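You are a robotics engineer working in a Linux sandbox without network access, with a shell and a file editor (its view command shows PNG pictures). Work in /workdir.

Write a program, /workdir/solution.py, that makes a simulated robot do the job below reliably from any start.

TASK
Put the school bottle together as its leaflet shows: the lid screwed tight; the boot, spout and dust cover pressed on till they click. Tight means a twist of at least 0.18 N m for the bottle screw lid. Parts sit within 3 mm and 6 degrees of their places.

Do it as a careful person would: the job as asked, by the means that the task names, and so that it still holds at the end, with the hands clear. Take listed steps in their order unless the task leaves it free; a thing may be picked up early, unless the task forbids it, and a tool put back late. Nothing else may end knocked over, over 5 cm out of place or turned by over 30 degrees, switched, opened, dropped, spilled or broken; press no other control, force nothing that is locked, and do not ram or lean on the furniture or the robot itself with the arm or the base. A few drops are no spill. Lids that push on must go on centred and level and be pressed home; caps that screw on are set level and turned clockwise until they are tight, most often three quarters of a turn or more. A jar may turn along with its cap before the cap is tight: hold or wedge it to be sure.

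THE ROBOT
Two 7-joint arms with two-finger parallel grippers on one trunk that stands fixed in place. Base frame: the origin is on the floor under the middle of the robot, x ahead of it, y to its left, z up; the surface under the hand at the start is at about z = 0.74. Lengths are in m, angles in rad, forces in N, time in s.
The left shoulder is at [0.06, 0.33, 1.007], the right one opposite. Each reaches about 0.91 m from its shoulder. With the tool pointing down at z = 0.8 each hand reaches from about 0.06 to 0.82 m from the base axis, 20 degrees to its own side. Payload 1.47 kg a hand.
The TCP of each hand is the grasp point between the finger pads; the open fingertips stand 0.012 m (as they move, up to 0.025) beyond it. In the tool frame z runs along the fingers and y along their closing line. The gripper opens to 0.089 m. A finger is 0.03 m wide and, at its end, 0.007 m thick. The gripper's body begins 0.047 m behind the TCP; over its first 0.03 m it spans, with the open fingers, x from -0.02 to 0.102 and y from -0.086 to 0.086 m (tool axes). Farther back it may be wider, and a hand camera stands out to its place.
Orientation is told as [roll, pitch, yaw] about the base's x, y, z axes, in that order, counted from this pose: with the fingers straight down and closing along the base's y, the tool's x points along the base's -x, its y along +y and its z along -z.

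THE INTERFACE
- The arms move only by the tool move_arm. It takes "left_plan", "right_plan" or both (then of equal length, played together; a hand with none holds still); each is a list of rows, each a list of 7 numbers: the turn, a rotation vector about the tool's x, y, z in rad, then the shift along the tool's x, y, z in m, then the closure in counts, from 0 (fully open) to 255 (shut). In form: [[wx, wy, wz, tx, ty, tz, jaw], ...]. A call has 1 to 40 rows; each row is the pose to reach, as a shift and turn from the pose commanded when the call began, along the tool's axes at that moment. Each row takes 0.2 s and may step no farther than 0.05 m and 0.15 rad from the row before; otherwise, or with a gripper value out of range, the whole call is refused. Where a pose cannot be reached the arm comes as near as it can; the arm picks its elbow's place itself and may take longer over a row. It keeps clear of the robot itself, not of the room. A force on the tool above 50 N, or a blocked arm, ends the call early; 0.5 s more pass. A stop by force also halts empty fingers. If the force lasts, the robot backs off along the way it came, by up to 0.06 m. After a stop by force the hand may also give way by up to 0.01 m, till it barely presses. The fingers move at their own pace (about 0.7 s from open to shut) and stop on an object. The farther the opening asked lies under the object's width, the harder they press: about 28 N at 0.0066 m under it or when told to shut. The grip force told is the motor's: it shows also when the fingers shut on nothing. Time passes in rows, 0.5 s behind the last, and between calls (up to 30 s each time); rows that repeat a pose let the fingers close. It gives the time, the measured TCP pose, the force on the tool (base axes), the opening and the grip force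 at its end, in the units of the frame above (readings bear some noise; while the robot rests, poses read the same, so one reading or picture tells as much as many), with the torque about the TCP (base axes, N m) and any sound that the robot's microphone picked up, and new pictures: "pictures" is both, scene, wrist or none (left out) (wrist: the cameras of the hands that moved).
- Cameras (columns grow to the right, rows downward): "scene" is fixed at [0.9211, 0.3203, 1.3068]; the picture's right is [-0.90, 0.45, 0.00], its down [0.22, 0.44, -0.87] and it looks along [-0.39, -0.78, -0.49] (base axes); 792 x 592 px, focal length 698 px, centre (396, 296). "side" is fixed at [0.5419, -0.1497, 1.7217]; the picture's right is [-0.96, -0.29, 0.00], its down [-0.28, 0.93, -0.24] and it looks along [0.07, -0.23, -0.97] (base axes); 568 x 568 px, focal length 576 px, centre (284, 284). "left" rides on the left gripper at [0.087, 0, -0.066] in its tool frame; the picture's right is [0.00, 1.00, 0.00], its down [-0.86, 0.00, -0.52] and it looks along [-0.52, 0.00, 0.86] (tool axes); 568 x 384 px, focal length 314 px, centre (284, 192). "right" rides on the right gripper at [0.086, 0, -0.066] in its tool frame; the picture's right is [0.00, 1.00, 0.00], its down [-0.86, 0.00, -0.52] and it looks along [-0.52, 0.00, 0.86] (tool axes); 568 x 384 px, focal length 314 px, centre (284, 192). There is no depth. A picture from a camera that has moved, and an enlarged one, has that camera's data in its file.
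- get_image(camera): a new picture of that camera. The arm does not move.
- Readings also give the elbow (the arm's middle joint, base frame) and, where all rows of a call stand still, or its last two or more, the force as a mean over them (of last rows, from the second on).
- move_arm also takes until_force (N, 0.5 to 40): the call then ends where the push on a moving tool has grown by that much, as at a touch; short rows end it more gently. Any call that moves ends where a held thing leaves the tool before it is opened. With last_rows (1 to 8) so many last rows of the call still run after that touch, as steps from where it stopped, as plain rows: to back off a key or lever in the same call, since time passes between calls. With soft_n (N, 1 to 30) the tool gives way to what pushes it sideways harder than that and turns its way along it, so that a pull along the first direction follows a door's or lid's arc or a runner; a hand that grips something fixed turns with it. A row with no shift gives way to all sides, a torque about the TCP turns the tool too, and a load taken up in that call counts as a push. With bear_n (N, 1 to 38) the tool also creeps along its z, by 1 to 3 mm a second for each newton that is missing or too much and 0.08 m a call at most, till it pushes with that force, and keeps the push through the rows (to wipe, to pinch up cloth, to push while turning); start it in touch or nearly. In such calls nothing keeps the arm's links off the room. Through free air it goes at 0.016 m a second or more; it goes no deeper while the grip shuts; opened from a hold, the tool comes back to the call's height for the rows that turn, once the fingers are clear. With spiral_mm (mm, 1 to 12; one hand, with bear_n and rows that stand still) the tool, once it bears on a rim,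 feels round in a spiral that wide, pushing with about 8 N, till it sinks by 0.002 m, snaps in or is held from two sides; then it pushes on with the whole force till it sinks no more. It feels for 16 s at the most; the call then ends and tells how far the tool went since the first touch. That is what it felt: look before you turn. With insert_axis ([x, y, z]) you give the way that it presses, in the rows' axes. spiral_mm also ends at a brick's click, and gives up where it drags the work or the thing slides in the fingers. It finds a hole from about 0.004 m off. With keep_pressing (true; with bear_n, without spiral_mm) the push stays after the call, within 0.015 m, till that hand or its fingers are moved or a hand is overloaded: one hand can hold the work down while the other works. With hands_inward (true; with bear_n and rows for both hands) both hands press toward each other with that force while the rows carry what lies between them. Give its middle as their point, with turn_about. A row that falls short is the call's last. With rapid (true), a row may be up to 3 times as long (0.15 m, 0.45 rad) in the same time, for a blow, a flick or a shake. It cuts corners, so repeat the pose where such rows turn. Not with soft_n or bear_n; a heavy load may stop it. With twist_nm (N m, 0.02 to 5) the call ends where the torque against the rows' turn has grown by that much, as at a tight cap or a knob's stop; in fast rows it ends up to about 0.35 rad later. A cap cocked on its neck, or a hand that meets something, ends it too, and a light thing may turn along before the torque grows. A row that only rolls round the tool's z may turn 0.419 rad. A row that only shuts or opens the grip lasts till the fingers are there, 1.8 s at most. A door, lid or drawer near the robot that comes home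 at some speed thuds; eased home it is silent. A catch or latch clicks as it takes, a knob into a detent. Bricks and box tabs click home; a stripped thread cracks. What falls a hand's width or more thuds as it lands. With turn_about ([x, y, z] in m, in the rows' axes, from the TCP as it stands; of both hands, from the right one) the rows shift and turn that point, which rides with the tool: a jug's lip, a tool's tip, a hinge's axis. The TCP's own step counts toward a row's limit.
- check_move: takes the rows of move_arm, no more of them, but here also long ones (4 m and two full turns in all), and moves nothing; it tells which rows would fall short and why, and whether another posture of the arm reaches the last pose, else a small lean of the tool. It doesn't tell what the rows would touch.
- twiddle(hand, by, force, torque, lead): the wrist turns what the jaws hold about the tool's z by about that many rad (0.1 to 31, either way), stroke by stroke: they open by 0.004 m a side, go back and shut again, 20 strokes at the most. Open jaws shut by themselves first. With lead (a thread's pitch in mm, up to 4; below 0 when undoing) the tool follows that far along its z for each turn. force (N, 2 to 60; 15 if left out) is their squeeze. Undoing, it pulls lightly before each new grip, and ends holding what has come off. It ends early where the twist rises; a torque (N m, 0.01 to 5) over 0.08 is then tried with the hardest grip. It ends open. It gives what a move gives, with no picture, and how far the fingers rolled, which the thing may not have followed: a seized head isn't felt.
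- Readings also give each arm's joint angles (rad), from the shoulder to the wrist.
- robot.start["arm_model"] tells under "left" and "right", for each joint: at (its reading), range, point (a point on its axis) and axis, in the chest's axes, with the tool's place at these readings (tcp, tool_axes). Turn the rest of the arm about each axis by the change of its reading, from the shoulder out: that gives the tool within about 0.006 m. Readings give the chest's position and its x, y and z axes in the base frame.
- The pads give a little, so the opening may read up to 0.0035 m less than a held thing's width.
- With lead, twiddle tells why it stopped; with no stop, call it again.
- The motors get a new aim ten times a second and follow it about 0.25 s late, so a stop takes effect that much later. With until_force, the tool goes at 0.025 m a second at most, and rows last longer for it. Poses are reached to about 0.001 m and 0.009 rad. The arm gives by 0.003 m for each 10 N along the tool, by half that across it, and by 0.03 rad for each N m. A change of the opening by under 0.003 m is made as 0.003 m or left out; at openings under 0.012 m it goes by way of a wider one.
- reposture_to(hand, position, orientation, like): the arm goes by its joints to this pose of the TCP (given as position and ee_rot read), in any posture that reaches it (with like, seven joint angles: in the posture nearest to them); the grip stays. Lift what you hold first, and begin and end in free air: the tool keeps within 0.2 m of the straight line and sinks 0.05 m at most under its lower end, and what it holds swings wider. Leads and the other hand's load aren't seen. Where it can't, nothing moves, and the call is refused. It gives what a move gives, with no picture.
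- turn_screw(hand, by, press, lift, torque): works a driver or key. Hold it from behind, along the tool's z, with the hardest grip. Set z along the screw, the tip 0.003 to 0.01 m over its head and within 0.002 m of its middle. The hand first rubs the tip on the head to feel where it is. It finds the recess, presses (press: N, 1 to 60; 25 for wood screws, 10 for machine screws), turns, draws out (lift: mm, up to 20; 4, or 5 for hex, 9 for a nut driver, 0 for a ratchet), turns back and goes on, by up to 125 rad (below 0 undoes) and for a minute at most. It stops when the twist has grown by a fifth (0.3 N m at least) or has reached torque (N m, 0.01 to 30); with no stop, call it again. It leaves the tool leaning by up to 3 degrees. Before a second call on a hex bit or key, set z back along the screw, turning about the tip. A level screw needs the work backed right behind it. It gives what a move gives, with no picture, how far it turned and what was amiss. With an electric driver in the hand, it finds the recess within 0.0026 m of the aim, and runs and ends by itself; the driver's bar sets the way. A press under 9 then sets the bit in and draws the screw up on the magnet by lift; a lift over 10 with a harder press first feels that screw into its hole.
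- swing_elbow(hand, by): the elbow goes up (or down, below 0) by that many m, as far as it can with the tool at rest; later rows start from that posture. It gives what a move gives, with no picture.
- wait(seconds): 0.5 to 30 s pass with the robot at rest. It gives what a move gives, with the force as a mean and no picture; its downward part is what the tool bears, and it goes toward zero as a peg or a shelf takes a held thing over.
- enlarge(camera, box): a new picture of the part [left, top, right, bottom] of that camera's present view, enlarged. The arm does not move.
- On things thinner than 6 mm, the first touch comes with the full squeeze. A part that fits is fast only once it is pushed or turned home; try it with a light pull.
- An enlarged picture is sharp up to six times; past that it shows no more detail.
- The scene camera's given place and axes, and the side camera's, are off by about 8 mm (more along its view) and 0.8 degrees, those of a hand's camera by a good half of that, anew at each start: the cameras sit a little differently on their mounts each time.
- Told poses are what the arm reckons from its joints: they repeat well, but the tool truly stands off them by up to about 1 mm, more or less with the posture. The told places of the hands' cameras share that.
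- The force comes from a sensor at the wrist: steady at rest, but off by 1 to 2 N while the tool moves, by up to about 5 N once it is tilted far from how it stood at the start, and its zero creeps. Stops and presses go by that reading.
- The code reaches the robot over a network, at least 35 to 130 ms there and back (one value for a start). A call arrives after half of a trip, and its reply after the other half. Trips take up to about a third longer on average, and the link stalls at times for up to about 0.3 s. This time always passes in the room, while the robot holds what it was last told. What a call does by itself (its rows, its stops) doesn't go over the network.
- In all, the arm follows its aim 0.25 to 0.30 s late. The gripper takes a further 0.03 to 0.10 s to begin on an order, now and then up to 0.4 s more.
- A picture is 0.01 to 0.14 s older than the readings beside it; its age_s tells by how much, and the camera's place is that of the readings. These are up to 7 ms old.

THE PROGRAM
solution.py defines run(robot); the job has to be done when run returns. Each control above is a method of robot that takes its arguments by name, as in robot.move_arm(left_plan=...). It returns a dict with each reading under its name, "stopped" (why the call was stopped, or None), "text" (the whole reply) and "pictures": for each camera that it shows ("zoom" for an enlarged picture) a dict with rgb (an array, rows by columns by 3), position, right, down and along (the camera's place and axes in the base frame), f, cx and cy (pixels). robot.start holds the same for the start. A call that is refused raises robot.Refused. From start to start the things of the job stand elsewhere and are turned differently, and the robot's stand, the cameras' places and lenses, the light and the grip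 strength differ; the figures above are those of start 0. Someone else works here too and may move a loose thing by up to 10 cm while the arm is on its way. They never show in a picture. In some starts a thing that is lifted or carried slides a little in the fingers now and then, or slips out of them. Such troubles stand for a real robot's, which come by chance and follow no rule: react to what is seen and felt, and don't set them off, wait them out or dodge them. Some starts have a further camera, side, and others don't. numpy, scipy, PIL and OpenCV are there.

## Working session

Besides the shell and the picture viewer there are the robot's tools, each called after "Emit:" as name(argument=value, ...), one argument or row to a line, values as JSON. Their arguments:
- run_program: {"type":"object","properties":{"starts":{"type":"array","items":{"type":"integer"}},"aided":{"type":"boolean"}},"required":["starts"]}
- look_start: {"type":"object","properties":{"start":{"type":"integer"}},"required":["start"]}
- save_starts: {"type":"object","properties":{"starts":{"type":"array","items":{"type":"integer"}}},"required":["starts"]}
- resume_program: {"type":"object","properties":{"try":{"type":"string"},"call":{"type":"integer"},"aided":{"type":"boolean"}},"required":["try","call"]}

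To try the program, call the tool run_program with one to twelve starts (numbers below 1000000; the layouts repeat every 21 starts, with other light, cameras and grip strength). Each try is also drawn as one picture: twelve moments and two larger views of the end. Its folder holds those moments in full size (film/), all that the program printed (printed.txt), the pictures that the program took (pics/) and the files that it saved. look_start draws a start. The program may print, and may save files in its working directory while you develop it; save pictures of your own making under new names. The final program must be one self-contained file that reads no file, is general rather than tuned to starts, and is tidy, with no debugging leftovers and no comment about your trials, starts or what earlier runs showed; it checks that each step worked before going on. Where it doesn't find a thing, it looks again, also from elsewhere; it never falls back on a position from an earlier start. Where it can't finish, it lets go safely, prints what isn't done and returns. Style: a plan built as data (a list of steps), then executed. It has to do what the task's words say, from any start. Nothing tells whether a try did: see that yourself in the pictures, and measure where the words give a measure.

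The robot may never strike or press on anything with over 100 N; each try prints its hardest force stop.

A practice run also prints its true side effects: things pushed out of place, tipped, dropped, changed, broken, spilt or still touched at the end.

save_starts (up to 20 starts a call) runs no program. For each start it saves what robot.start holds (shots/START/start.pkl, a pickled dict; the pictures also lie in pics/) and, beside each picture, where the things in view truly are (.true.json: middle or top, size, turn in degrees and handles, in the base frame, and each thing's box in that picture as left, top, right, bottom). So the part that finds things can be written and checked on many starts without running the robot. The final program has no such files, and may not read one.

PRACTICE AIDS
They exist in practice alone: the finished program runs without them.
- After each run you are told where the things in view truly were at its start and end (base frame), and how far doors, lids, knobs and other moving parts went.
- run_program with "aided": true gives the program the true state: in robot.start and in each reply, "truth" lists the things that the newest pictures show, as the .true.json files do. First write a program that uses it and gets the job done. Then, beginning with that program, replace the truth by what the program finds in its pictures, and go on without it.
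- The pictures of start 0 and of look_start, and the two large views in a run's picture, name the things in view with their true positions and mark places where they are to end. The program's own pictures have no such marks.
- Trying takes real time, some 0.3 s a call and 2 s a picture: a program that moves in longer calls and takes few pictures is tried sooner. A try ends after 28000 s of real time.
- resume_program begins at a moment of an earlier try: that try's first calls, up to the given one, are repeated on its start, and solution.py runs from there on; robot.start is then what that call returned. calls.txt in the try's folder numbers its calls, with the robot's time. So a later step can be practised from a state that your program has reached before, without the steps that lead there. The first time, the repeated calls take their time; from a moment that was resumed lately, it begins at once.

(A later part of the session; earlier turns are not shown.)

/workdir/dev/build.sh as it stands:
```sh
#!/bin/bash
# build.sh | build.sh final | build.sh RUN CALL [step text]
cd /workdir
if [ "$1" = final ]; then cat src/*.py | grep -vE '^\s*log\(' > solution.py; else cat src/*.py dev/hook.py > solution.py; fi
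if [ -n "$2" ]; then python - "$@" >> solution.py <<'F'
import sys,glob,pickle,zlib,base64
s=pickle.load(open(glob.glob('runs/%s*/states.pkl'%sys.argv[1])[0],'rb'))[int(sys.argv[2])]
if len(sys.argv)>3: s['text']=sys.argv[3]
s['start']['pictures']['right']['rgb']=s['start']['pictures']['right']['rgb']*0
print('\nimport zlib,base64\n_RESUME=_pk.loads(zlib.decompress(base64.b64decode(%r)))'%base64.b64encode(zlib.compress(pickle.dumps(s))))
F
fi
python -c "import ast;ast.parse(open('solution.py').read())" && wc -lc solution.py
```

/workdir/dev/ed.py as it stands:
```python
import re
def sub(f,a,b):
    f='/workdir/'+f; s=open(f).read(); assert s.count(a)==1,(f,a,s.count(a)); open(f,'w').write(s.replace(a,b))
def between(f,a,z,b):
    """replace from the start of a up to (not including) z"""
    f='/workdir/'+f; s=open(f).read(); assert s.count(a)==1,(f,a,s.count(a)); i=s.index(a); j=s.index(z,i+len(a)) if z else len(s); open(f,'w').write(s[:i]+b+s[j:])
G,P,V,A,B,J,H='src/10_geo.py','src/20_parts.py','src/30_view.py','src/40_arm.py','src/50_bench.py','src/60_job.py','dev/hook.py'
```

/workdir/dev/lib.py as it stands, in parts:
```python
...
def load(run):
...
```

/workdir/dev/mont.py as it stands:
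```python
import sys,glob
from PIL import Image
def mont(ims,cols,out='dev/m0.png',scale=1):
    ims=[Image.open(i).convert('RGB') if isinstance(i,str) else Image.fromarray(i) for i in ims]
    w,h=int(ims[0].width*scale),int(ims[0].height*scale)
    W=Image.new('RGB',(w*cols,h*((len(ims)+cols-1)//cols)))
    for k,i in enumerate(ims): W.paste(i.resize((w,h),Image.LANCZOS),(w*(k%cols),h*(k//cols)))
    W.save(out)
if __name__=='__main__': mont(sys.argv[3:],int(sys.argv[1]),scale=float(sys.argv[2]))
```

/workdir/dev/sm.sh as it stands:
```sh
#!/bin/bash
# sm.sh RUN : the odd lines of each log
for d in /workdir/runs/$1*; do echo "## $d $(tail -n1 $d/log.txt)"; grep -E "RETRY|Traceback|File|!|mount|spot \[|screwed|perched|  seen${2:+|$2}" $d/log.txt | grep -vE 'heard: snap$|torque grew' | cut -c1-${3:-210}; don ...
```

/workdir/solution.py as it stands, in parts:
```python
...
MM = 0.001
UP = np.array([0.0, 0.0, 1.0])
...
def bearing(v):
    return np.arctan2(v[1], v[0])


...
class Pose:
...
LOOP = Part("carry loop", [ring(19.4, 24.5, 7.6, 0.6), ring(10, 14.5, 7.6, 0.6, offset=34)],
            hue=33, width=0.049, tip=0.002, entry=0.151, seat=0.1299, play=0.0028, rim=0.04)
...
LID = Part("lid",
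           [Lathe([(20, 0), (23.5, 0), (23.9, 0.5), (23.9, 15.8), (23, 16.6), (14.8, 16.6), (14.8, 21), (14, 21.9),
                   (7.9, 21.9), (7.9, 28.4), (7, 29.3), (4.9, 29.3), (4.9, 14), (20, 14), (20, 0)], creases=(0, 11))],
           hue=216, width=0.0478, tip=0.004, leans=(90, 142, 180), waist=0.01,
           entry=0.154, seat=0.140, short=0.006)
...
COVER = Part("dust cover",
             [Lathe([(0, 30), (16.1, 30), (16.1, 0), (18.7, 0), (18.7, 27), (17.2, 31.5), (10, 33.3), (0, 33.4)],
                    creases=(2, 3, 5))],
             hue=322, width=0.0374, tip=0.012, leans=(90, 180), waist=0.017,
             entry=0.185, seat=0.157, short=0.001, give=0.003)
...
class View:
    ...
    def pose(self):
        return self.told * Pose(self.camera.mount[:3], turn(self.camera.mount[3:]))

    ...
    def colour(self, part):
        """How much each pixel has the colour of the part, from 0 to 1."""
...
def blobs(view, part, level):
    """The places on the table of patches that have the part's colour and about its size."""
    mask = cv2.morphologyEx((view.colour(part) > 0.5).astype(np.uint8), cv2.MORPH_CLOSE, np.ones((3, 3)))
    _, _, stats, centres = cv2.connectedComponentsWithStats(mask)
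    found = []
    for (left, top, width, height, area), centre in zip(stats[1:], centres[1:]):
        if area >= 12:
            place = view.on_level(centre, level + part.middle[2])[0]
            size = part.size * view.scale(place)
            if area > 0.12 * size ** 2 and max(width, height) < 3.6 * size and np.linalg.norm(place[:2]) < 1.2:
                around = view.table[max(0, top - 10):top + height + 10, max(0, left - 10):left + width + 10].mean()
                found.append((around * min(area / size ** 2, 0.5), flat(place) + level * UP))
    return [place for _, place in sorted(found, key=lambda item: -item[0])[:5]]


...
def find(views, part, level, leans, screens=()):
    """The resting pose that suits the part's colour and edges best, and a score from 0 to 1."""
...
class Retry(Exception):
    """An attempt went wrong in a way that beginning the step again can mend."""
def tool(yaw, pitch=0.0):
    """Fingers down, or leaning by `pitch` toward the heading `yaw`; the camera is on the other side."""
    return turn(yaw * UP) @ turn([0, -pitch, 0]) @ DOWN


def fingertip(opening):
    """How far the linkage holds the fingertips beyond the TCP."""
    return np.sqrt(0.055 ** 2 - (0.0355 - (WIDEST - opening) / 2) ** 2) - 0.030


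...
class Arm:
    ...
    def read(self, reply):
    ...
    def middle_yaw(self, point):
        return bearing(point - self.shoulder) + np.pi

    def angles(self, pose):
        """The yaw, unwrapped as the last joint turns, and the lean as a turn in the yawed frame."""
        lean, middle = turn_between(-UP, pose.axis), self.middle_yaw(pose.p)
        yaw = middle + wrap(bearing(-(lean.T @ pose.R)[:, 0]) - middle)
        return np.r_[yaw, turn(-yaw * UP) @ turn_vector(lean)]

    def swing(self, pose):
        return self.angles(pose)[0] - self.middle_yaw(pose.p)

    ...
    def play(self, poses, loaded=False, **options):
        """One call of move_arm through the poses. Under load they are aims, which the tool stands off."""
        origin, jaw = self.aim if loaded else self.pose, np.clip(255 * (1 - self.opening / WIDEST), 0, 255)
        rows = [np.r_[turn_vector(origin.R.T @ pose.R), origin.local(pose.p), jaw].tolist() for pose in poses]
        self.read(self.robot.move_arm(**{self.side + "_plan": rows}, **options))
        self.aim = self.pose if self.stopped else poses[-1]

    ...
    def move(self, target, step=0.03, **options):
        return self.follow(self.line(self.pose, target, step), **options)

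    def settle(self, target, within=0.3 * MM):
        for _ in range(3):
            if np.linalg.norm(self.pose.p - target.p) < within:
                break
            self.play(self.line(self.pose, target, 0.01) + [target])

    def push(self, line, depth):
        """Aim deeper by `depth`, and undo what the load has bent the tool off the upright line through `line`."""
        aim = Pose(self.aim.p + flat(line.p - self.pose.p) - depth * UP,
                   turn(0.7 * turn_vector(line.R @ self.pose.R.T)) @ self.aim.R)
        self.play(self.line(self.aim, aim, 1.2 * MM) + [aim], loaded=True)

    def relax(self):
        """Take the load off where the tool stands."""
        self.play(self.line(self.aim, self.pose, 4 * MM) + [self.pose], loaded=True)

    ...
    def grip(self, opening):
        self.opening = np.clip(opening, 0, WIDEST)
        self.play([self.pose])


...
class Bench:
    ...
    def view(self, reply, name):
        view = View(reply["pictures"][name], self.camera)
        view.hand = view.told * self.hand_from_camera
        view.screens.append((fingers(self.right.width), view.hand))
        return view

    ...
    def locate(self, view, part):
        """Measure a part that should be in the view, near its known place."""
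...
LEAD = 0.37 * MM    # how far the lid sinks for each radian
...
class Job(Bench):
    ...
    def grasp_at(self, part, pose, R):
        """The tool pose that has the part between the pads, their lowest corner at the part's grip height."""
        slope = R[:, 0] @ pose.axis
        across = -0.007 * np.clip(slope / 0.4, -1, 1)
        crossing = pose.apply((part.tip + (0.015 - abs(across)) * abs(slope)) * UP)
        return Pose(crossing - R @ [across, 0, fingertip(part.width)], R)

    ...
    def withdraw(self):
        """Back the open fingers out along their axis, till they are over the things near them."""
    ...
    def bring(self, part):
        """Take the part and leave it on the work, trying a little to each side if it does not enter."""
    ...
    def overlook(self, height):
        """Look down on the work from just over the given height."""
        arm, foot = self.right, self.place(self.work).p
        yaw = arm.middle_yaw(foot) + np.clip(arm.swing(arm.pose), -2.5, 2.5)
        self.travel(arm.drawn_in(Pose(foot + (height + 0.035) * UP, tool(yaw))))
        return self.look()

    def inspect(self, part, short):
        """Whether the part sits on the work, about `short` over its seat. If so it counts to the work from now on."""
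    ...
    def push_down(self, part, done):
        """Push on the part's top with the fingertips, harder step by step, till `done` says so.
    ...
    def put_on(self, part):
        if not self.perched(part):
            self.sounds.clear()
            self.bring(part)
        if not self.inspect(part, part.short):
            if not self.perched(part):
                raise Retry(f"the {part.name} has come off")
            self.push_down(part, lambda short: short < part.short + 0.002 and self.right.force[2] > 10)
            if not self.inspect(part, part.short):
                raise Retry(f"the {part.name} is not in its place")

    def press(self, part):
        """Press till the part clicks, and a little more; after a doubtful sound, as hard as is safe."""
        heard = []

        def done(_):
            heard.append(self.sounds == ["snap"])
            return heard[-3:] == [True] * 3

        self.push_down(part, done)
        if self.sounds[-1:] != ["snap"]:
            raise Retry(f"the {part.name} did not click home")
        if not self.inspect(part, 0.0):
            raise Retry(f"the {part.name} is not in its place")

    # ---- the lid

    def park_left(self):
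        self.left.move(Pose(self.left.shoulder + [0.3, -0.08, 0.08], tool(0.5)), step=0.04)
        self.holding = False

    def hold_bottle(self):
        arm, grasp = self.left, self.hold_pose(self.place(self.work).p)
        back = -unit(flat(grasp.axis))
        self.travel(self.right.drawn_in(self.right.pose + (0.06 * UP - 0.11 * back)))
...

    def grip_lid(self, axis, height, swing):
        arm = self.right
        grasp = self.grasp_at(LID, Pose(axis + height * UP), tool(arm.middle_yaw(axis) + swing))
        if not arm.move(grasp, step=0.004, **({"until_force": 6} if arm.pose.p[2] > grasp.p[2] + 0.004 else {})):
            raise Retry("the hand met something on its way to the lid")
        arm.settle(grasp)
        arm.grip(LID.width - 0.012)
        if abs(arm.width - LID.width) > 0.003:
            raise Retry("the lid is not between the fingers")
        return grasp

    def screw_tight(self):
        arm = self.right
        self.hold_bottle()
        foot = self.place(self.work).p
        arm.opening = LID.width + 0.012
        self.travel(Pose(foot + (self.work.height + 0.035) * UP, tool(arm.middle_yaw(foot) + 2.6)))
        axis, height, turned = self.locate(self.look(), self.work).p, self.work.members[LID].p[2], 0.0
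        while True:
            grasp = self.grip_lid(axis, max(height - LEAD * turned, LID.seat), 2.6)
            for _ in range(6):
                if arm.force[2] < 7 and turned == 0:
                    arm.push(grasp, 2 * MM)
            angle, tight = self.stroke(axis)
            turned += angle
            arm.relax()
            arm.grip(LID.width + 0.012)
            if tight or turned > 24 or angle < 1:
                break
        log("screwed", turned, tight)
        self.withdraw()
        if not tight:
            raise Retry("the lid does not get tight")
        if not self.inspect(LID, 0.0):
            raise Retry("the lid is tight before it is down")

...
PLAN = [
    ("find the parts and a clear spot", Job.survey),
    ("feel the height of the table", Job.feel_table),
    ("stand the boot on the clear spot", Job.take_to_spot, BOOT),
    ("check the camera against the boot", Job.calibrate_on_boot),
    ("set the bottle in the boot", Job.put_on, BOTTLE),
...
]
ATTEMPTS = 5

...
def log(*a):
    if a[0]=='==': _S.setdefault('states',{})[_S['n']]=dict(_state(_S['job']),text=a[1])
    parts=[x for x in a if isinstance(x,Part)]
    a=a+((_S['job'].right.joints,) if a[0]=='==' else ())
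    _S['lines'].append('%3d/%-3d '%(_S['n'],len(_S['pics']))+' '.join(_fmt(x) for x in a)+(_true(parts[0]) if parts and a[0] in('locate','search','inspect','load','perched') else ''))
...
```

```bash
cd /workdir; cut -c1-150 runs/047_start1010/log.txt
```

```text
  1/0   == press the dust cover home [-0.40 0.47 0.82 1.61 -0.36 1.22 1.66]
  2/0   wait [612.5 -184.6 955.6] [-1.2 -1.5 12.0] [-0.02 0.07 0.01]
  3/0   wait [612.5 -184.5 955.6] [-0.9 -1.4 11.9] [-0.02 0.09 0.01]
  4/0   wait [612.5 -184.5 955.6] [-0.9 -1.2 12.1] [-0.02 0.08 0.01]
  5/0   wait [612.6 -184.4 955.6] [-0.7 -1.1 11.9] [-0.03 0.09 0.00]
  6/0   free [610.9 -185.0 966.6] [0.10 0.10 -0.50] [-0.01 0.03 0.00]
 11/0     press [0.80 0.80 0.97] [-0.2 -0.8 4.4] [-0.05 0.02 0.01]
 12/0     press [0.70 0.10 0.77] [-0.4 -1.0 7.2] [-0.03 0.06 0.02]
 13/0     press [0.20 0.00 0.67] [0.8 -0.2 9.4] [-0.03 0.03 0.00]
 14/0     press [0.40 0.10 0.57] [0.3 -1.7 13.9] [-0.06 0.01 0.00]
 15/0     press [0.40 0.10 0.47] [0.2 -1.2 16.7] [-0.06 0.03 0.00]
 16/0     press [0.80 0.30 0.47] [-1.1 -1.9 19.7] [-0.07 0.06 0.02]
 17/0     press [0.70 0.30 0.47] [-0.6 -1.4 23.7] [-0.03 0.05 0.00]
 18/0     press [0.50 0.40 0.37] [0.0 -1.4 25.9] [-0.05 0.01 0.00]
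 19/0     press [0.50 0.30 0.27] [-0.4 -1.0 30.1] [-0.03 0.06 0.00]
 19/0   0 -0.2,-0.8,4 -0.4,-1.0,7 0.8,-0.2,9 0.3,-1.7,14 0.2,-1.2,17 -1.1,-1.9,20 -0.6,-1.4,24 0.0,-1.4,26 -0.4,-1.0,30
 25/0     press [0.20 0.30 0.87] [-0.4 -0.2 3.1] [-0.03 0.06 0.00]
 26/0     press [0.00 0.20 0.77] [-0.3 -0.1 6.9] [0.00 0.02 0.01]
 27/0     press [0.00 0.20 0.67] [-0.3 -0.2 9.8] [0.01 0.08 0.01]
 28/0     press [0.90 0.30 0.77] [-2.3 -0.8 14.2] [-0.10 0.07 -0.01]
 29/0     press [0.50 0.50 0.67] [-1.2 -0.4 17.0] [-0.01 0.10 0.01]
 30/0     press [0.50 0.50 0.47] [-2.6 -1.0 19.4] [-0.02 0.09 0.01]
 31/0     press [0.50 0.40 0.37] [-1.3 -0.3 23.4] [-0.03 0.06 -0.01]
 32/0     press [0.70 0.50 0.37] [-2.7 -0.8 26.3] [-0.04 0.10 0.00]
 33/0     press [0.70 0.40 0.27] [-1.9 -0.2 30.3] [-0.04 0.09 -0.03]
 33/0   1 -0.4,-0.2,3 -0.3,-0.1,7 -0.3,-0.2,10 -2.3,-0.8,14 -1.2,-0.4,17 -2.6,-1.0,19 -1.3,-0.3,23 -2.7,-0.8,26 -1.9,-0.2,30
 47/0   2 0.5,-0.4,3 -0.8,-1.0,7 -1.3,-1.2,10 -1.1,-1.3,14 -2.4,-1.7,17 -2.9,-2.2,21 -2.6,-1.5,24 -1.7,-1.5,26 -3.5,-2.4,31
 61/0   3 -0.1,-0.8,4 0.4,-1.5,7 0.0,-1.6,10 -1.4,-2.3,14 -1.2,-2.6,17 -1.7,-2.3,20 -1.4,-2.4,24 -1.5,-1.9,26 -3.2,-1.7,31
 74/0   4 0.1,-0.1,3 -1.4,0.3,8 -1.0,0.1,10 -2.7,-0.6,14 -2.1,-0.2,17 -3.3,-0.9,22 -2.2,-0.2,24 -2.7,-0.6,26 -2.3,-0.3,31
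 88/0   5 -0.3,0.8,3 -1.1,0.4,7 -2.0,0.1,10 -3.0,0.1,14 -2.3,-0.4,17 -2.9,0.4,21 -2.6,0.1,23 -3.3,0.6,26 -3.1,0.1,30
102/0   6 0.7,-0.2,3 0.0,-0.6,7 0.2,-1.4,10 -0.9,-1.8,14 0.3,-1.4,16 -1.0,-1.8,19 -0.6,-2.4,23 -1.9,-1.9,26 -1.1,-2.3,30
117/0   7 0.7,0.5,3 -1.3,-0.3,8 0.2,0.2,9 -1.0,-0.8,14 -2.1,-1.0,17 -0.9,-0.2,19 -2.0,0.3,23 -1.2,0.2,26 -1.5,-0.4,30 -1.5,-0.1,32
118/0   []
129/0     side [0.80 0.40 0.37] [-1.0 -0.9 20.2] [-0.02 0.08 -0.05]
130/0     side [0.80 0.60 0.37] [-1.1 -0.8 20.1] [-0.01 0.07 0.03]
131/0     side [1.40 0.20 0.57] [-3.9 -0.6 21.3] [-0.02 0.14 -0.01]
132/0     side [2.60 0.30 0.57] [-3.8 -0.5 21.3] [0.01 0.17 0.01]
133/0     side [3.6 0.3 0.6] [-3.9 -0.4 21.4] [0.09 0.18 0.00]
148/0     side [0.50 0.30 0.37] [-1.6 -0.8 20.6] [0.04 0.12 -0.02]
149/0     side [0.30 0.50 0.37] [-0.2 -1.7 20.3] [0.01 0.09 0.00]
150/0     side [0.70 1.10 0.37] [-0.8 -3.6 20.8] [-0.03 0.09 -0.03]
151/0     side [0.50 1.70 0.57] [0.1 -4.0 20.3] [-0.08 0.05 -0.02]
152/0     side [0.0 3.5 0.8] [0.6 -4.3 20.3] [-0.19 0.00 -0.03]
cpu 1
```

```bash
cd /workdir; cat > dev/exp2.py <<'F'

def _exp(job):
    arm=job.right
    foot=np.array([.6122,-.1844,.7404])
    if arm.force[2]>5:
        home=Pose(foot+(COVER.seat+COVER.height+fingertip(0))*UP,tool(arm.angles(arm.pose)[0])); arm.opening=0
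        for k in range(3):
            arm.read(job.robot.wait(seconds=1.4)); log('wait',(arm.pose.p-home.p)*1e3,arm.force,arm.moment)
        while arm.force[2]<35:
            arm.push(home,2.5*MM); log('  press',(arm.pose.p-home.p)*1e3,arm.force,arm.moment)
        return
    foot=job.locate(job.overlook(job.work.height),job.work).p
    arm.grip(LID.width+0.012)
    g=job.grip_lid(foot,LID.seat,arm.swing(arm.pose))
    for lift in (0,0.001,0.002,0.004,0.008):
        arm.move(g+lift*UP,step=0.002); arm.play([g+lift*UP]*3)
        log('lift',lift,(arm.pose.p-g.p)*1e3,arm.force)
        for k in range(16):
            arm.push(g,2.5*MM); log('  press',(arm.pose.p-g.p)*1e3,arm.force,arm.moment)
            if arm.force[2]>30 or job.sounds: break
        arm.relax()
        if job.sounds: break
PLAN[:]=[("press the dust cover home",_exp)]; ATTEMPTS=1
Job.retire=lambda j:None
F
dev/build.sh 043_start1010 461; cat dev/exp2.py >> solution.py
```

```text
  1721 295813 solution.py
```

Emit:
resume_program(
  try="043_start1010",
  call=484,
)

```text
start 1010: the program ran to its end; ended at 781 s after 18 calls; force stops 0; side effects: kid lid is still touched; picture: runs/048_start1010/film.png
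truly, at the start (base frame, m): bottle boot middle [0.613, -0.411, 0.755], turned -118.0 degrees; grip band middle [0.542, -0.485, 0.751], turned -13.0 degrees; carry loop middle [0.429, -0.412, 0.744], turned -95.0 degrees; fruit basket insert middle [0.735, -0.311, 0.771], turned -58.0 degrees; school bottle middle [0.694, -0.155, 0.813], turned -113.0 degrees; bottle screw lid middle [0.672, -0.486, 0.755], turned -118.0 degrees; drinking spout middle [0.652, -0.296, 0.752], turned -119.0 degrees; dust cover middle [0.558, -0.291, 0.757], turned -133.0 degrees; green felt marker middle [0.302, -0.588, 0.748], turned -41.0 degrees; pink felt marker middle [0.338, -0.624, 0.748], turned -48.0 degrees; red felt marker middle [0.383, -0.668, 0.748], turned -43.0 degrees; blue felt marker middle [0.419, -0.705, 0.748], turned -49.0 degrees; yellow marker cap middle [0.238, -0.691, 0.759], turned -45.0 degrees; purple marker cap middle [0.194, -0.648, 0.759], turned -45.0 degrees; pink marker cap middle [0.198, -0.731, 0.759], turned -45.0 degrees; red marker cap middle [0.154, -0.687, 0.759], turned -45.0 degrees
truly, at the end (base frame, m): bottle boot middle [0.613, -0.181, 0.755], turned -52.0 degrees; grip band middle [0.613, -0.182, 0.825], turned 20.0 degrees; carry loop middle [0.605, -0.19, 0.873], turned -133.0 degrees; school bottle middle [0.613, -0.181, 0.818], turned -112.0 degrees; bottle screw lid middle [0.613, -0.181, 0.895], turned -1.0 degrees; dust cover middle [0.613, -0.181, 0.914], turned -123.0 degrees; marker box middle [0.643, 0.388, 0.923], turned -51.0 degrees; pencil pouch middle [0.683, 0.435, 0.937], turned -51.0 degrees; packed supply bin middle [0.673, 0.43, 0.906], turned -51.0 degrees; backpack middle [0.632, 0.379, 0.796], turned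 135.0 degrees
done
```

Emit:
resume_program(
  try="043_start1010",
  call=474,
)

```text
start 1010: the program ran to its end; ended at 758 s after 11 calls; force stops 0; side effects: kid cover is still touched; picture: runs/049_start1010/film.png
truly, at the start (base frame, m): bottle boot middle [0.613, -0.411, 0.755], turned -118.0 degrees; grip band middle [0.542, -0.485, 0.751], turned -13.0 degrees; carry loop middle [0.429, -0.412, 0.744], turned -95.0 degrees; fruit basket insert middle [0.735, -0.311, 0.771], turned -58.0 degrees; school bottle middle [0.694, -0.155, 0.813], turned -113.0 degrees; bottle screw lid middle [0.672, -0.486, 0.755], turned -118.0 degrees; drinking spout middle [0.652, -0.296, 0.752], turned -119.0 degrees; dust cover middle [0.558, -0.291, 0.757], turned -133.0 degrees; green felt marker middle [0.302, -0.588, 0.748], turned -41.0 degrees; pink felt marker middle [0.338, -0.624, 0.748], turned -48.0 degrees; red felt marker middle [0.383, -0.668, 0.748], turned -43.0 degrees; blue felt marker middle [0.419, -0.705, 0.748], turned -49.0 degrees; yellow marker cap middle [0.238, -0.691, 0.759], turned -45.0 degrees; purple marker cap middle [0.194, -0.648, 0.759], turned -45.0 degrees; pink marker cap middle [0.198, -0.731, 0.759], turned -45.0 degrees; red marker cap middle [0.154, -0.687, 0.759], turned -45.0 degrees
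truly, at the end (base frame, m): bottle boot middle [0.613, -0.182, 0.755], turned -52.0 degrees; grip band middle [0.612, -0.183, 0.825], turned 20.0 degrees; carry loop middle [0.604, -0.19, 0.873], turned -134.0 degrees; school bottle middle [0.613, -0.182, 0.817], turned -113.0 degrees; bottle screw lid middle [0.613, -0.182, 0.895], turned -2.0 degrees; dust cover middle [0.613, -0.182, 0.914], turned -123.0 degrees; marker box middle [0.643, 0.388, 0.923], turned -51.0 degrees; pencil pouch middle [0.683, 0.435, 0.937], turned -51.0 degrees; packed supply bin middle [0.673, 0.43, 0.906], turned -51.0 degrees; backpack middle [0.632, 0.379, 0.796], turned 135.0 degrees
done
```

```bash
cd /workdir; for r in 048 049; do cut -c1-110 runs/${r}_start1010/log.txt; done
```

```text
  1/0   == press the dust cover home [-0.39 0.45 0.80 1.59 -0.34 1.24 1.64]
  4/2   locate assembled bottle [613.6 -184.0 740.4] 0.82 0.59
 12/2   lift 0 [-0.12 0.36 1.24] [0.00 0.20 0.30]
 13/2     press [0.68 0.16 0.84] [-0.6 0.4 5.0] [-0.01 0.22 0.01]
 14/2     press [0.68 0.56 0.84] [0.0 0.4 7.1] [0.06 0.15 0.01]
 15/2     press [0.48 0.26 0.74] [-0.3 0.3 11.4] [0.04 0.16 0.00]
 16/2     press [0.48 0.36 0.64] [-0.7 0.0 14.3] [0.01 0.23 0.01]
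 17/2      ! heard: snap [-0.39 0.52 0.79 1.68 -0.41 1.10 1.68]
 17/2     press [0.78 0.16 -1.16] [-1.2 -0.1 16.2] [-0.05 0.09 0.01]
cpu 3
  1/0   == press the dust cover home [-0.40 0.47 0.81 1.61 -0.36 1.22 1.66]
  2/0   wait [0.70 0.10 0.47] [-1.6 -2.2 15.8] [-0.07 0.08 0.01]
  3/0   wait [0.70 0.20 0.47] [-1.7 -2.1 15.6] [-0.07 0.07 0.00]
  4/0   wait [0.80 0.10 0.47] [-1.8 -1.5 15.7] [-0.07 0.06 0.00]
  5/0     press [0.60 0.20 0.27] [-1.0 -1.9 18.4] [-0.08 0.07 0.01]
  6/0     press [0.50 0.30 0.17] [-0.5 -2.5 22.6] [-0.07 0.07 0.01]
  7/0     press [0.60 0.10 0.17] [-0.7 -1.5 25.3] [-0.12 0.04 -0.03]
  8/0     press [0.70 0.30 0.07] [-1.1 -2.5 29.4] [-0.10 0.05 0.02]
  9/0     press [0.70 0.40 0.07] [-1.3 -1.6 32.5] [-0.06 0.05 0.01]
 10/0     press [0.50 0.50 -0.03] [-0.4 -2.0 34.4] [-0.07 0.03 0.02]
 11/0     press [0.30 0.50 -0.03] [0.3 -1.7 38.6] [-0.02 0.01 0.01]
cpu 0
```

```bash
cd /workdir; dev/sm.sh 043 "" 170 | grep -vE "mount|spot \[|screwed 1[23]\.[0-9]+ True|heard: (pop|snap)"; grep "search assembled" runs/043*/log.txt | cut -c6-110
```

```text
## /workdir/runs/043_start1009 cpu 296
 72/18     ! heard: thud stopped in row 8 (right hand): the held thing left the tool; the commanded pose is now the measured one [-1.18 0.81 1.71 1.85 -0.95 1.43 -1.89]
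 73/18     ! heard: thud [-1.18 0.81 1.71 1.84 -0.95 1.44 -1.89]
 73/18  RETRY the bottle has slipped out of the fingers
 94/23  perched bottle 0
165/43  RETRY the bottle has slipped out of the fingers
185/48  perched bottle 0
424/102    ! stopped in row 5 (right hand): the held thing left the tool; the commanded pose is now the measured one [-0.36 0.86 0.91 1.04 -0.64 1.50 -0.72]
425/102 RETRY the fruit basket has slipped out of the fingers
445/107 perched fruit basket 0.14
## /workdir/runs/043_start1010 cpu 211
 65/15    seen spout 0.34
484/100 RETRY the dust cover did not click home
535/110 RETRY the dust cover did not click home
587/120 RETRY the dust cover did not click home
640/130 RETRY the dust cover did not click home
694/140 RETRY the dust cover did not click home
## /workdir/runs/043_start1011 cpu 106
244/59  perched fruit basket 0.81
## /workdir/runs/043_start1012 cpu 111
## /workdir/runs/043_start1013 cpu 108
## /workdir/runs/043_start1014 cpu 197
337/78  RETRY the spout is not where it was
370/86  RETRY the assembled bottle has slipped out of the fingers
409/95  perched spout 0.0078
## /workdir/runs/043_start1015 cpu 105
## /workdir/runs/043_start1016 cpu 310
206/52     ! heard: thud stopped in row 6 (right hand): the held thing left the tool; the commanded pose is now the measured one [-0.51 0.95 1.09 0.85 -0.95 1.59 -2.07]
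207/52  RETRY the fruit basket has slipped out of the fingers
227/57  perched fruit basket 0.0382
260/67     ! stopped in row 3 (right hand): the held thing left the tool; the commanded pose is now the measured one [-1.31 0.50 1.08 2.23 0.53 0.38 1.54]
261/67  RETRY the fruit basket has slipped out of the fingers
280/72  perched fruit basket 0.0350
314/82     ! stopped in row 7 (right hand): the held thing left the tool; the commanded pose is now the measured one [-2.25 -0.90 1.81 1.83 0.94 1.22 1.65]
315/82  RETRY the fruit basket has slipped out of the fingers
336/87  perched fruit basket 0.0532
707/164 RETRY the dust cover did not click home
760/174 RETRY the dust cover did not click home
790/182 RETRY the assembled bottle has not been found
819/190 RETRY the assembled bottle has not been found
870/200 RETRY the dust cover did not click home
## /workdir/runs/043_start1017 cpu 105
## /workdir/runs/043_start1018 cpu 116
## /workdir/runs/043_start1019 cpu 106
## /workdir/runs/043_start1020 cpu 105
043_start1009/log.txt:441/106 search assembled bottle [392.3 -419.5 739.7] 0.68
043_start1010/log.txt:499/104 search assembled bottle None 0.0000
043_start1010/log.txt:506/106 search assembled bottle None 0.0000
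043_start1010/log.txt:513/108 search assembled bottle [613.8 -184.1 740.4] 0.59
043_start1010/log.txt:550/114 search assembled bottle None 0.0000
043_start1010/log.txt:557/116 search assembled bottle None 0.0000
043_start1010/log.txt:564/118 search assembled bottle [614.1 -184.2 740.4] 0.59
043_start1010/log.txt:602/124 search assembled bottle None 0.0000
043_start1010/log.txt:609/126 search assembled bottle None 0.0000
043_start1010/log.txt:616/128 search assembled bottle [614.7 -183.2 740.4] 0.59
043_start1010/log.txt:656/134 search assembled bottle None 0.0000
043_start1010/log.txt:663/136 search assembled bottle None 0.0000
043_start1010/log.txt:670/138 search assembled bottle [614.5 -183.4 740.4] 0.59
043_start1014/log.txt:354/82  search assembled bottle [389.3 -425.1 739.5] 0.60
043_start1014/log.txt:387/90  search assembled bottle [391.1 -424.9 739.5] 0.59
043_start1016/log.txt:223/56  search assembled bottle [570.7 -309.3 740.0] 0.65
043_start1016/log.txt:276/71  search assembled bottle [570.6 -309.2 740.0] 0.68
043_start1016/log.txt:332/86  search assembled bottle [570.6 -309.3 740.0] 0.65
043_start1016/log.txt:723/168 search assembled bottle None 0.0000
043_start1016/log.txt:730/170 search assembled bottle None 0.0000
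043_start1016/log.txt:737/172 search assembled bottle [575.5 -312.0 740.0] 0.59
043_start1016/log.txt:776/178 search assembled bottle None 0.0000
043_start1016/log.txt:783/180 search assembled bottle None 0.0000
043_start1016/log.txt:790/182 search assembled bottle None 0.0000
043_start1016/log.txt:803/186 search assembled bottle None 0.0000
043_start1016/log.txt:812/188 search assembled bottle None 0.0000
043_start1016/log.txt:819/190 search assembled bottle None 0.0000
043_start1016/log.txt:832/194 search assembled bottle None 0.0000
043_start1016/log.txt:840/196 search assembled bottle None 0.0000
043_start1016/log.txt:847/198 search assembled bottle [576.3 -311.5 740.0] 0.60
```

```bash
cd /workdir/dev; cat > e1.py <<'F'
from ed import *
sub(V,'''    mask = cv2.morphologyEx((view.colour(part) > 0.5).astype(np.uint8), cv2.MORPH_CLOSE, np.ones((3, 3)))
''','''    mask = np.max([view.colour(member) for member in part.members], axis=0) > 0.5
    mask = cv2.morphologyEx(mask.astype(np.uint8), cv2.MORPH_CLOSE, np.ones((3, 3)))
''')
sub(J,'''            self.sounds.clear()
            self.bring(part)
''','''            self.bring(part)
''')
between(J,'''    def press(self, part):
''','''    # ---- the lid
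''','''    def grip_on_work(self, part, foot, swing):
        """Grip a part that is on the work, with the fingers coming from above or open round it."""
        arm = self.right
        grasp = self.grasp_at(part, Pose(foot), tool(arm.middle_yaw(foot) + swing))
        if not arm.move(grasp, step=0.004, **({"until_force": 6} if arm.pose.p[2] > grasp.p[2] + 0.004 else {})):
            raise Retry(f"the hand met something on its way to the {part.name}")
        arm.settle(grasp)
        arm.grip(part.width - 0.012)
        if abs(arm.width - part.width) > 0.003 + part.give:
            raise Retry(f"the {part.name} is not between the fingers")
        return grasp

    def set_afresh(self, part):
        """Raise a part a little and set it back, so that any open fit under it comes to rest before its catch."""
        arm = self.right
        foot = self.locate(self.overlook(self.work.height), self.work).p
        arm.grip(part.width + 0.012)
        grasp = self.grip_on_work(part, foot + part.seat * UP, arm.swing(arm.pose))
        arm.move(grasp + 0.004 * UP, step=0.002)
        arm.move(grasp + -MM * UP, step=0.001, until_force=3)
        arm.grip(part.width + 0.012)
        self.withdraw()

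    def press(self, part):
        """Press till the part clicks. A pop tells that some fit has come open again, and calls for one more click."""
        def clicked(*_):
            return self.sounds.count("snap") > self.sounds.count("pop")

        self.push_down(part, clicked)
        for _ in range(2):
            if not clicked():
                self.set_afresh(part)
                self.push_down(part, clicked)
        if not self.inspect(part, 0.0):
            raise Retry(f"the {part.name} is not in its place")
        if not clicked():
            raise Retry(f"the {part.name} did not click home")
        self.sounds.clear()

''')
between(J,'''    def grip_lid(self, axis, height, swing):
''','''    def screw_tight(self):
''','')
sub(J,"self.grip_lid(axis, max(height - LEAD * turned, LID.seat), 2.6)","self.grip_on_work(LID, axis + max(height - LEAD * turned, LID.seat) * UP, 2.6)")
sub(J,"ATTEMPTS = 5","ATTEMPTS = 8")
F
python e1.py; cd ..; cat > dev/t7.py <<'F'
from lib import *
for run,rs in (('043_start1016',[(165,169),(175,179),(183,187)]),('043_start1010',[(101,105)]),('043_start1014',[(79,83)]),('043_start1009',[(103,107)])):
    V=load(run)
    for a,b in rs:
        t=time.time(); w=V[a].work
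        p,s=find(V[a:b],w,V[a].e['level'],[0.0]); print(run,a,[m.name[:4] for m in w.members][-1],p and p.p*1e3,s,'%.1fs'%(time.time()-t), p and np.degrees(bearing(p.R@w.members[LOOP].R[:,0])))
F
python dev/t7.py; dev/build.sh 043_start1010 461; cat >> solution.py <<'F'
_i3=Job.__init__
def _init3(s,r): _i3(s,r); s.sounds+=['snap','pop']
Job.__init__=_init3
F
```

```text
043_start1016 165 dust [ 575.45 -311.93  740.03] 0.59732157 28.4s -123.10383893013366
043_start1016 175 dust [ 576.37 -312.38  740.03] 0.5993602 29.3s -123.10383892822436
043_start1016 183 dust [ 576.41 -312.28  740.03] 0.5988153 27.1s -123.10383893021925
043_start1010 101 dust [ 613.53 -184.24  740.43] 0.5629734 23.1s -132.25293901935115
043_start1014 79 lid [ 389.35 -425.22  739.53] 0.6040479433559421 21.9s 147.59930543015022
043_start1009 103 carr [ 392.29 -419.55  739.73] 0.6878039898638033 13.3s -154.51111259175133
  1735 296650 solution.py
```

Emit:
resume_program(
  try="043_start1010",
  call=484,
)

```text
start 1010: the program ran to its end; ended at 2266 s after 947 calls; force stops 1, the hardest at 50 N; side effects: none; picture: runs/050_start1010/film.png
truly, at the start (base frame, m): bottle boot middle [0.613, -0.411, 0.755], turned -118.0 degrees; grip band middle [0.542, -0.485, 0.751], turned -13.0 degrees; carry loop middle [0.429, -0.412, 0.744], turned -95.0 degrees; fruit basket insert middle [0.735, -0.311, 0.771], turned -58.0 degrees; school bottle middle [0.694, -0.155, 0.813], turned -113.0 degrees; bottle screw lid middle [0.672, -0.486, 0.755], turned -118.0 degrees; drinking spout middle [0.652, -0.296, 0.752], turned -119.0 degrees; dust cover middle [0.558, -0.291, 0.757], turned -133.0 degrees; green felt marker middle [0.302, -0.588, 0.748], turned -41.0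 degrees; pink felt marker middle [0.338, -0.624, 0.748], turned -48.0 degrees; red felt marker middle [0.383, -0.668, 0.748], turned -43.0 degrees; blue felt marker middle [0.419, -0.705, 0.748], turned -49.0 degrees; yellow marker cap middle [0.238, -0.691, 0.759], turned -45.0 degrees; purple marker cap middle [0.194, -0.648, 0.759], turned -45.0 degrees; pink marker cap middle [0.198, -0.731, 0.759], turned -45.0 degrees; red marker cap middle [0.154, -0.687, 0.759], turned -45.0 degrees
truly, at the end (base frame, m): bottle boot middle [0.626, -0.168, 0.755], turned -53.0 degrees; grip band middle [0.626, -0.168, 0.825], turned 22.0 degrees; carry loop middle [0.619, -0.176, 0.873], turned -132.0 degrees; school bottle middle [0.627, -0.168, 0.817], turned -111.0 degrees; bottle screw lid middle [0.627, -0.168, 0.895], turned -1.0 degrees; dust cover middle [0.627, -0.168, 0.914], turned -121.0 degrees; marker box middle [0.643, 0.388, 0.923], turned -51.0 degrees; pencil pouch middle [0.683, 0.435, 0.937], turned -51.0 degrees; green felt marker middle [0.302, -0.588, 0.748], turned -41.0 degrees; packed supply bin middle [0.673, 0.43, 0.906], turned -51.0 degrees; pink felt marker middle [0.338, -0.624, 0.748], turned -48.0 degrees; red felt marker middle [0.383, -0.668, 0.748], turned -43.0 degrees; backpack middle [0.632, 0.379, 0.796], turned 135.0 degrees
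press the dust cover home: the dust cover did not click home
press the dust cover home: the dust cover did not click home
press the dust cover home: the dust cover did not click home
press the dust cover home: the dust cover did not click home
press the dust cover home: the dust cover did not click home
press the dust cover home: the dust cover did not click home
press the dust cover home: the dust cover did not click home
press the dust cover home: the dust cover did not click home
not done: press the dust cover home; take the hands clear
```

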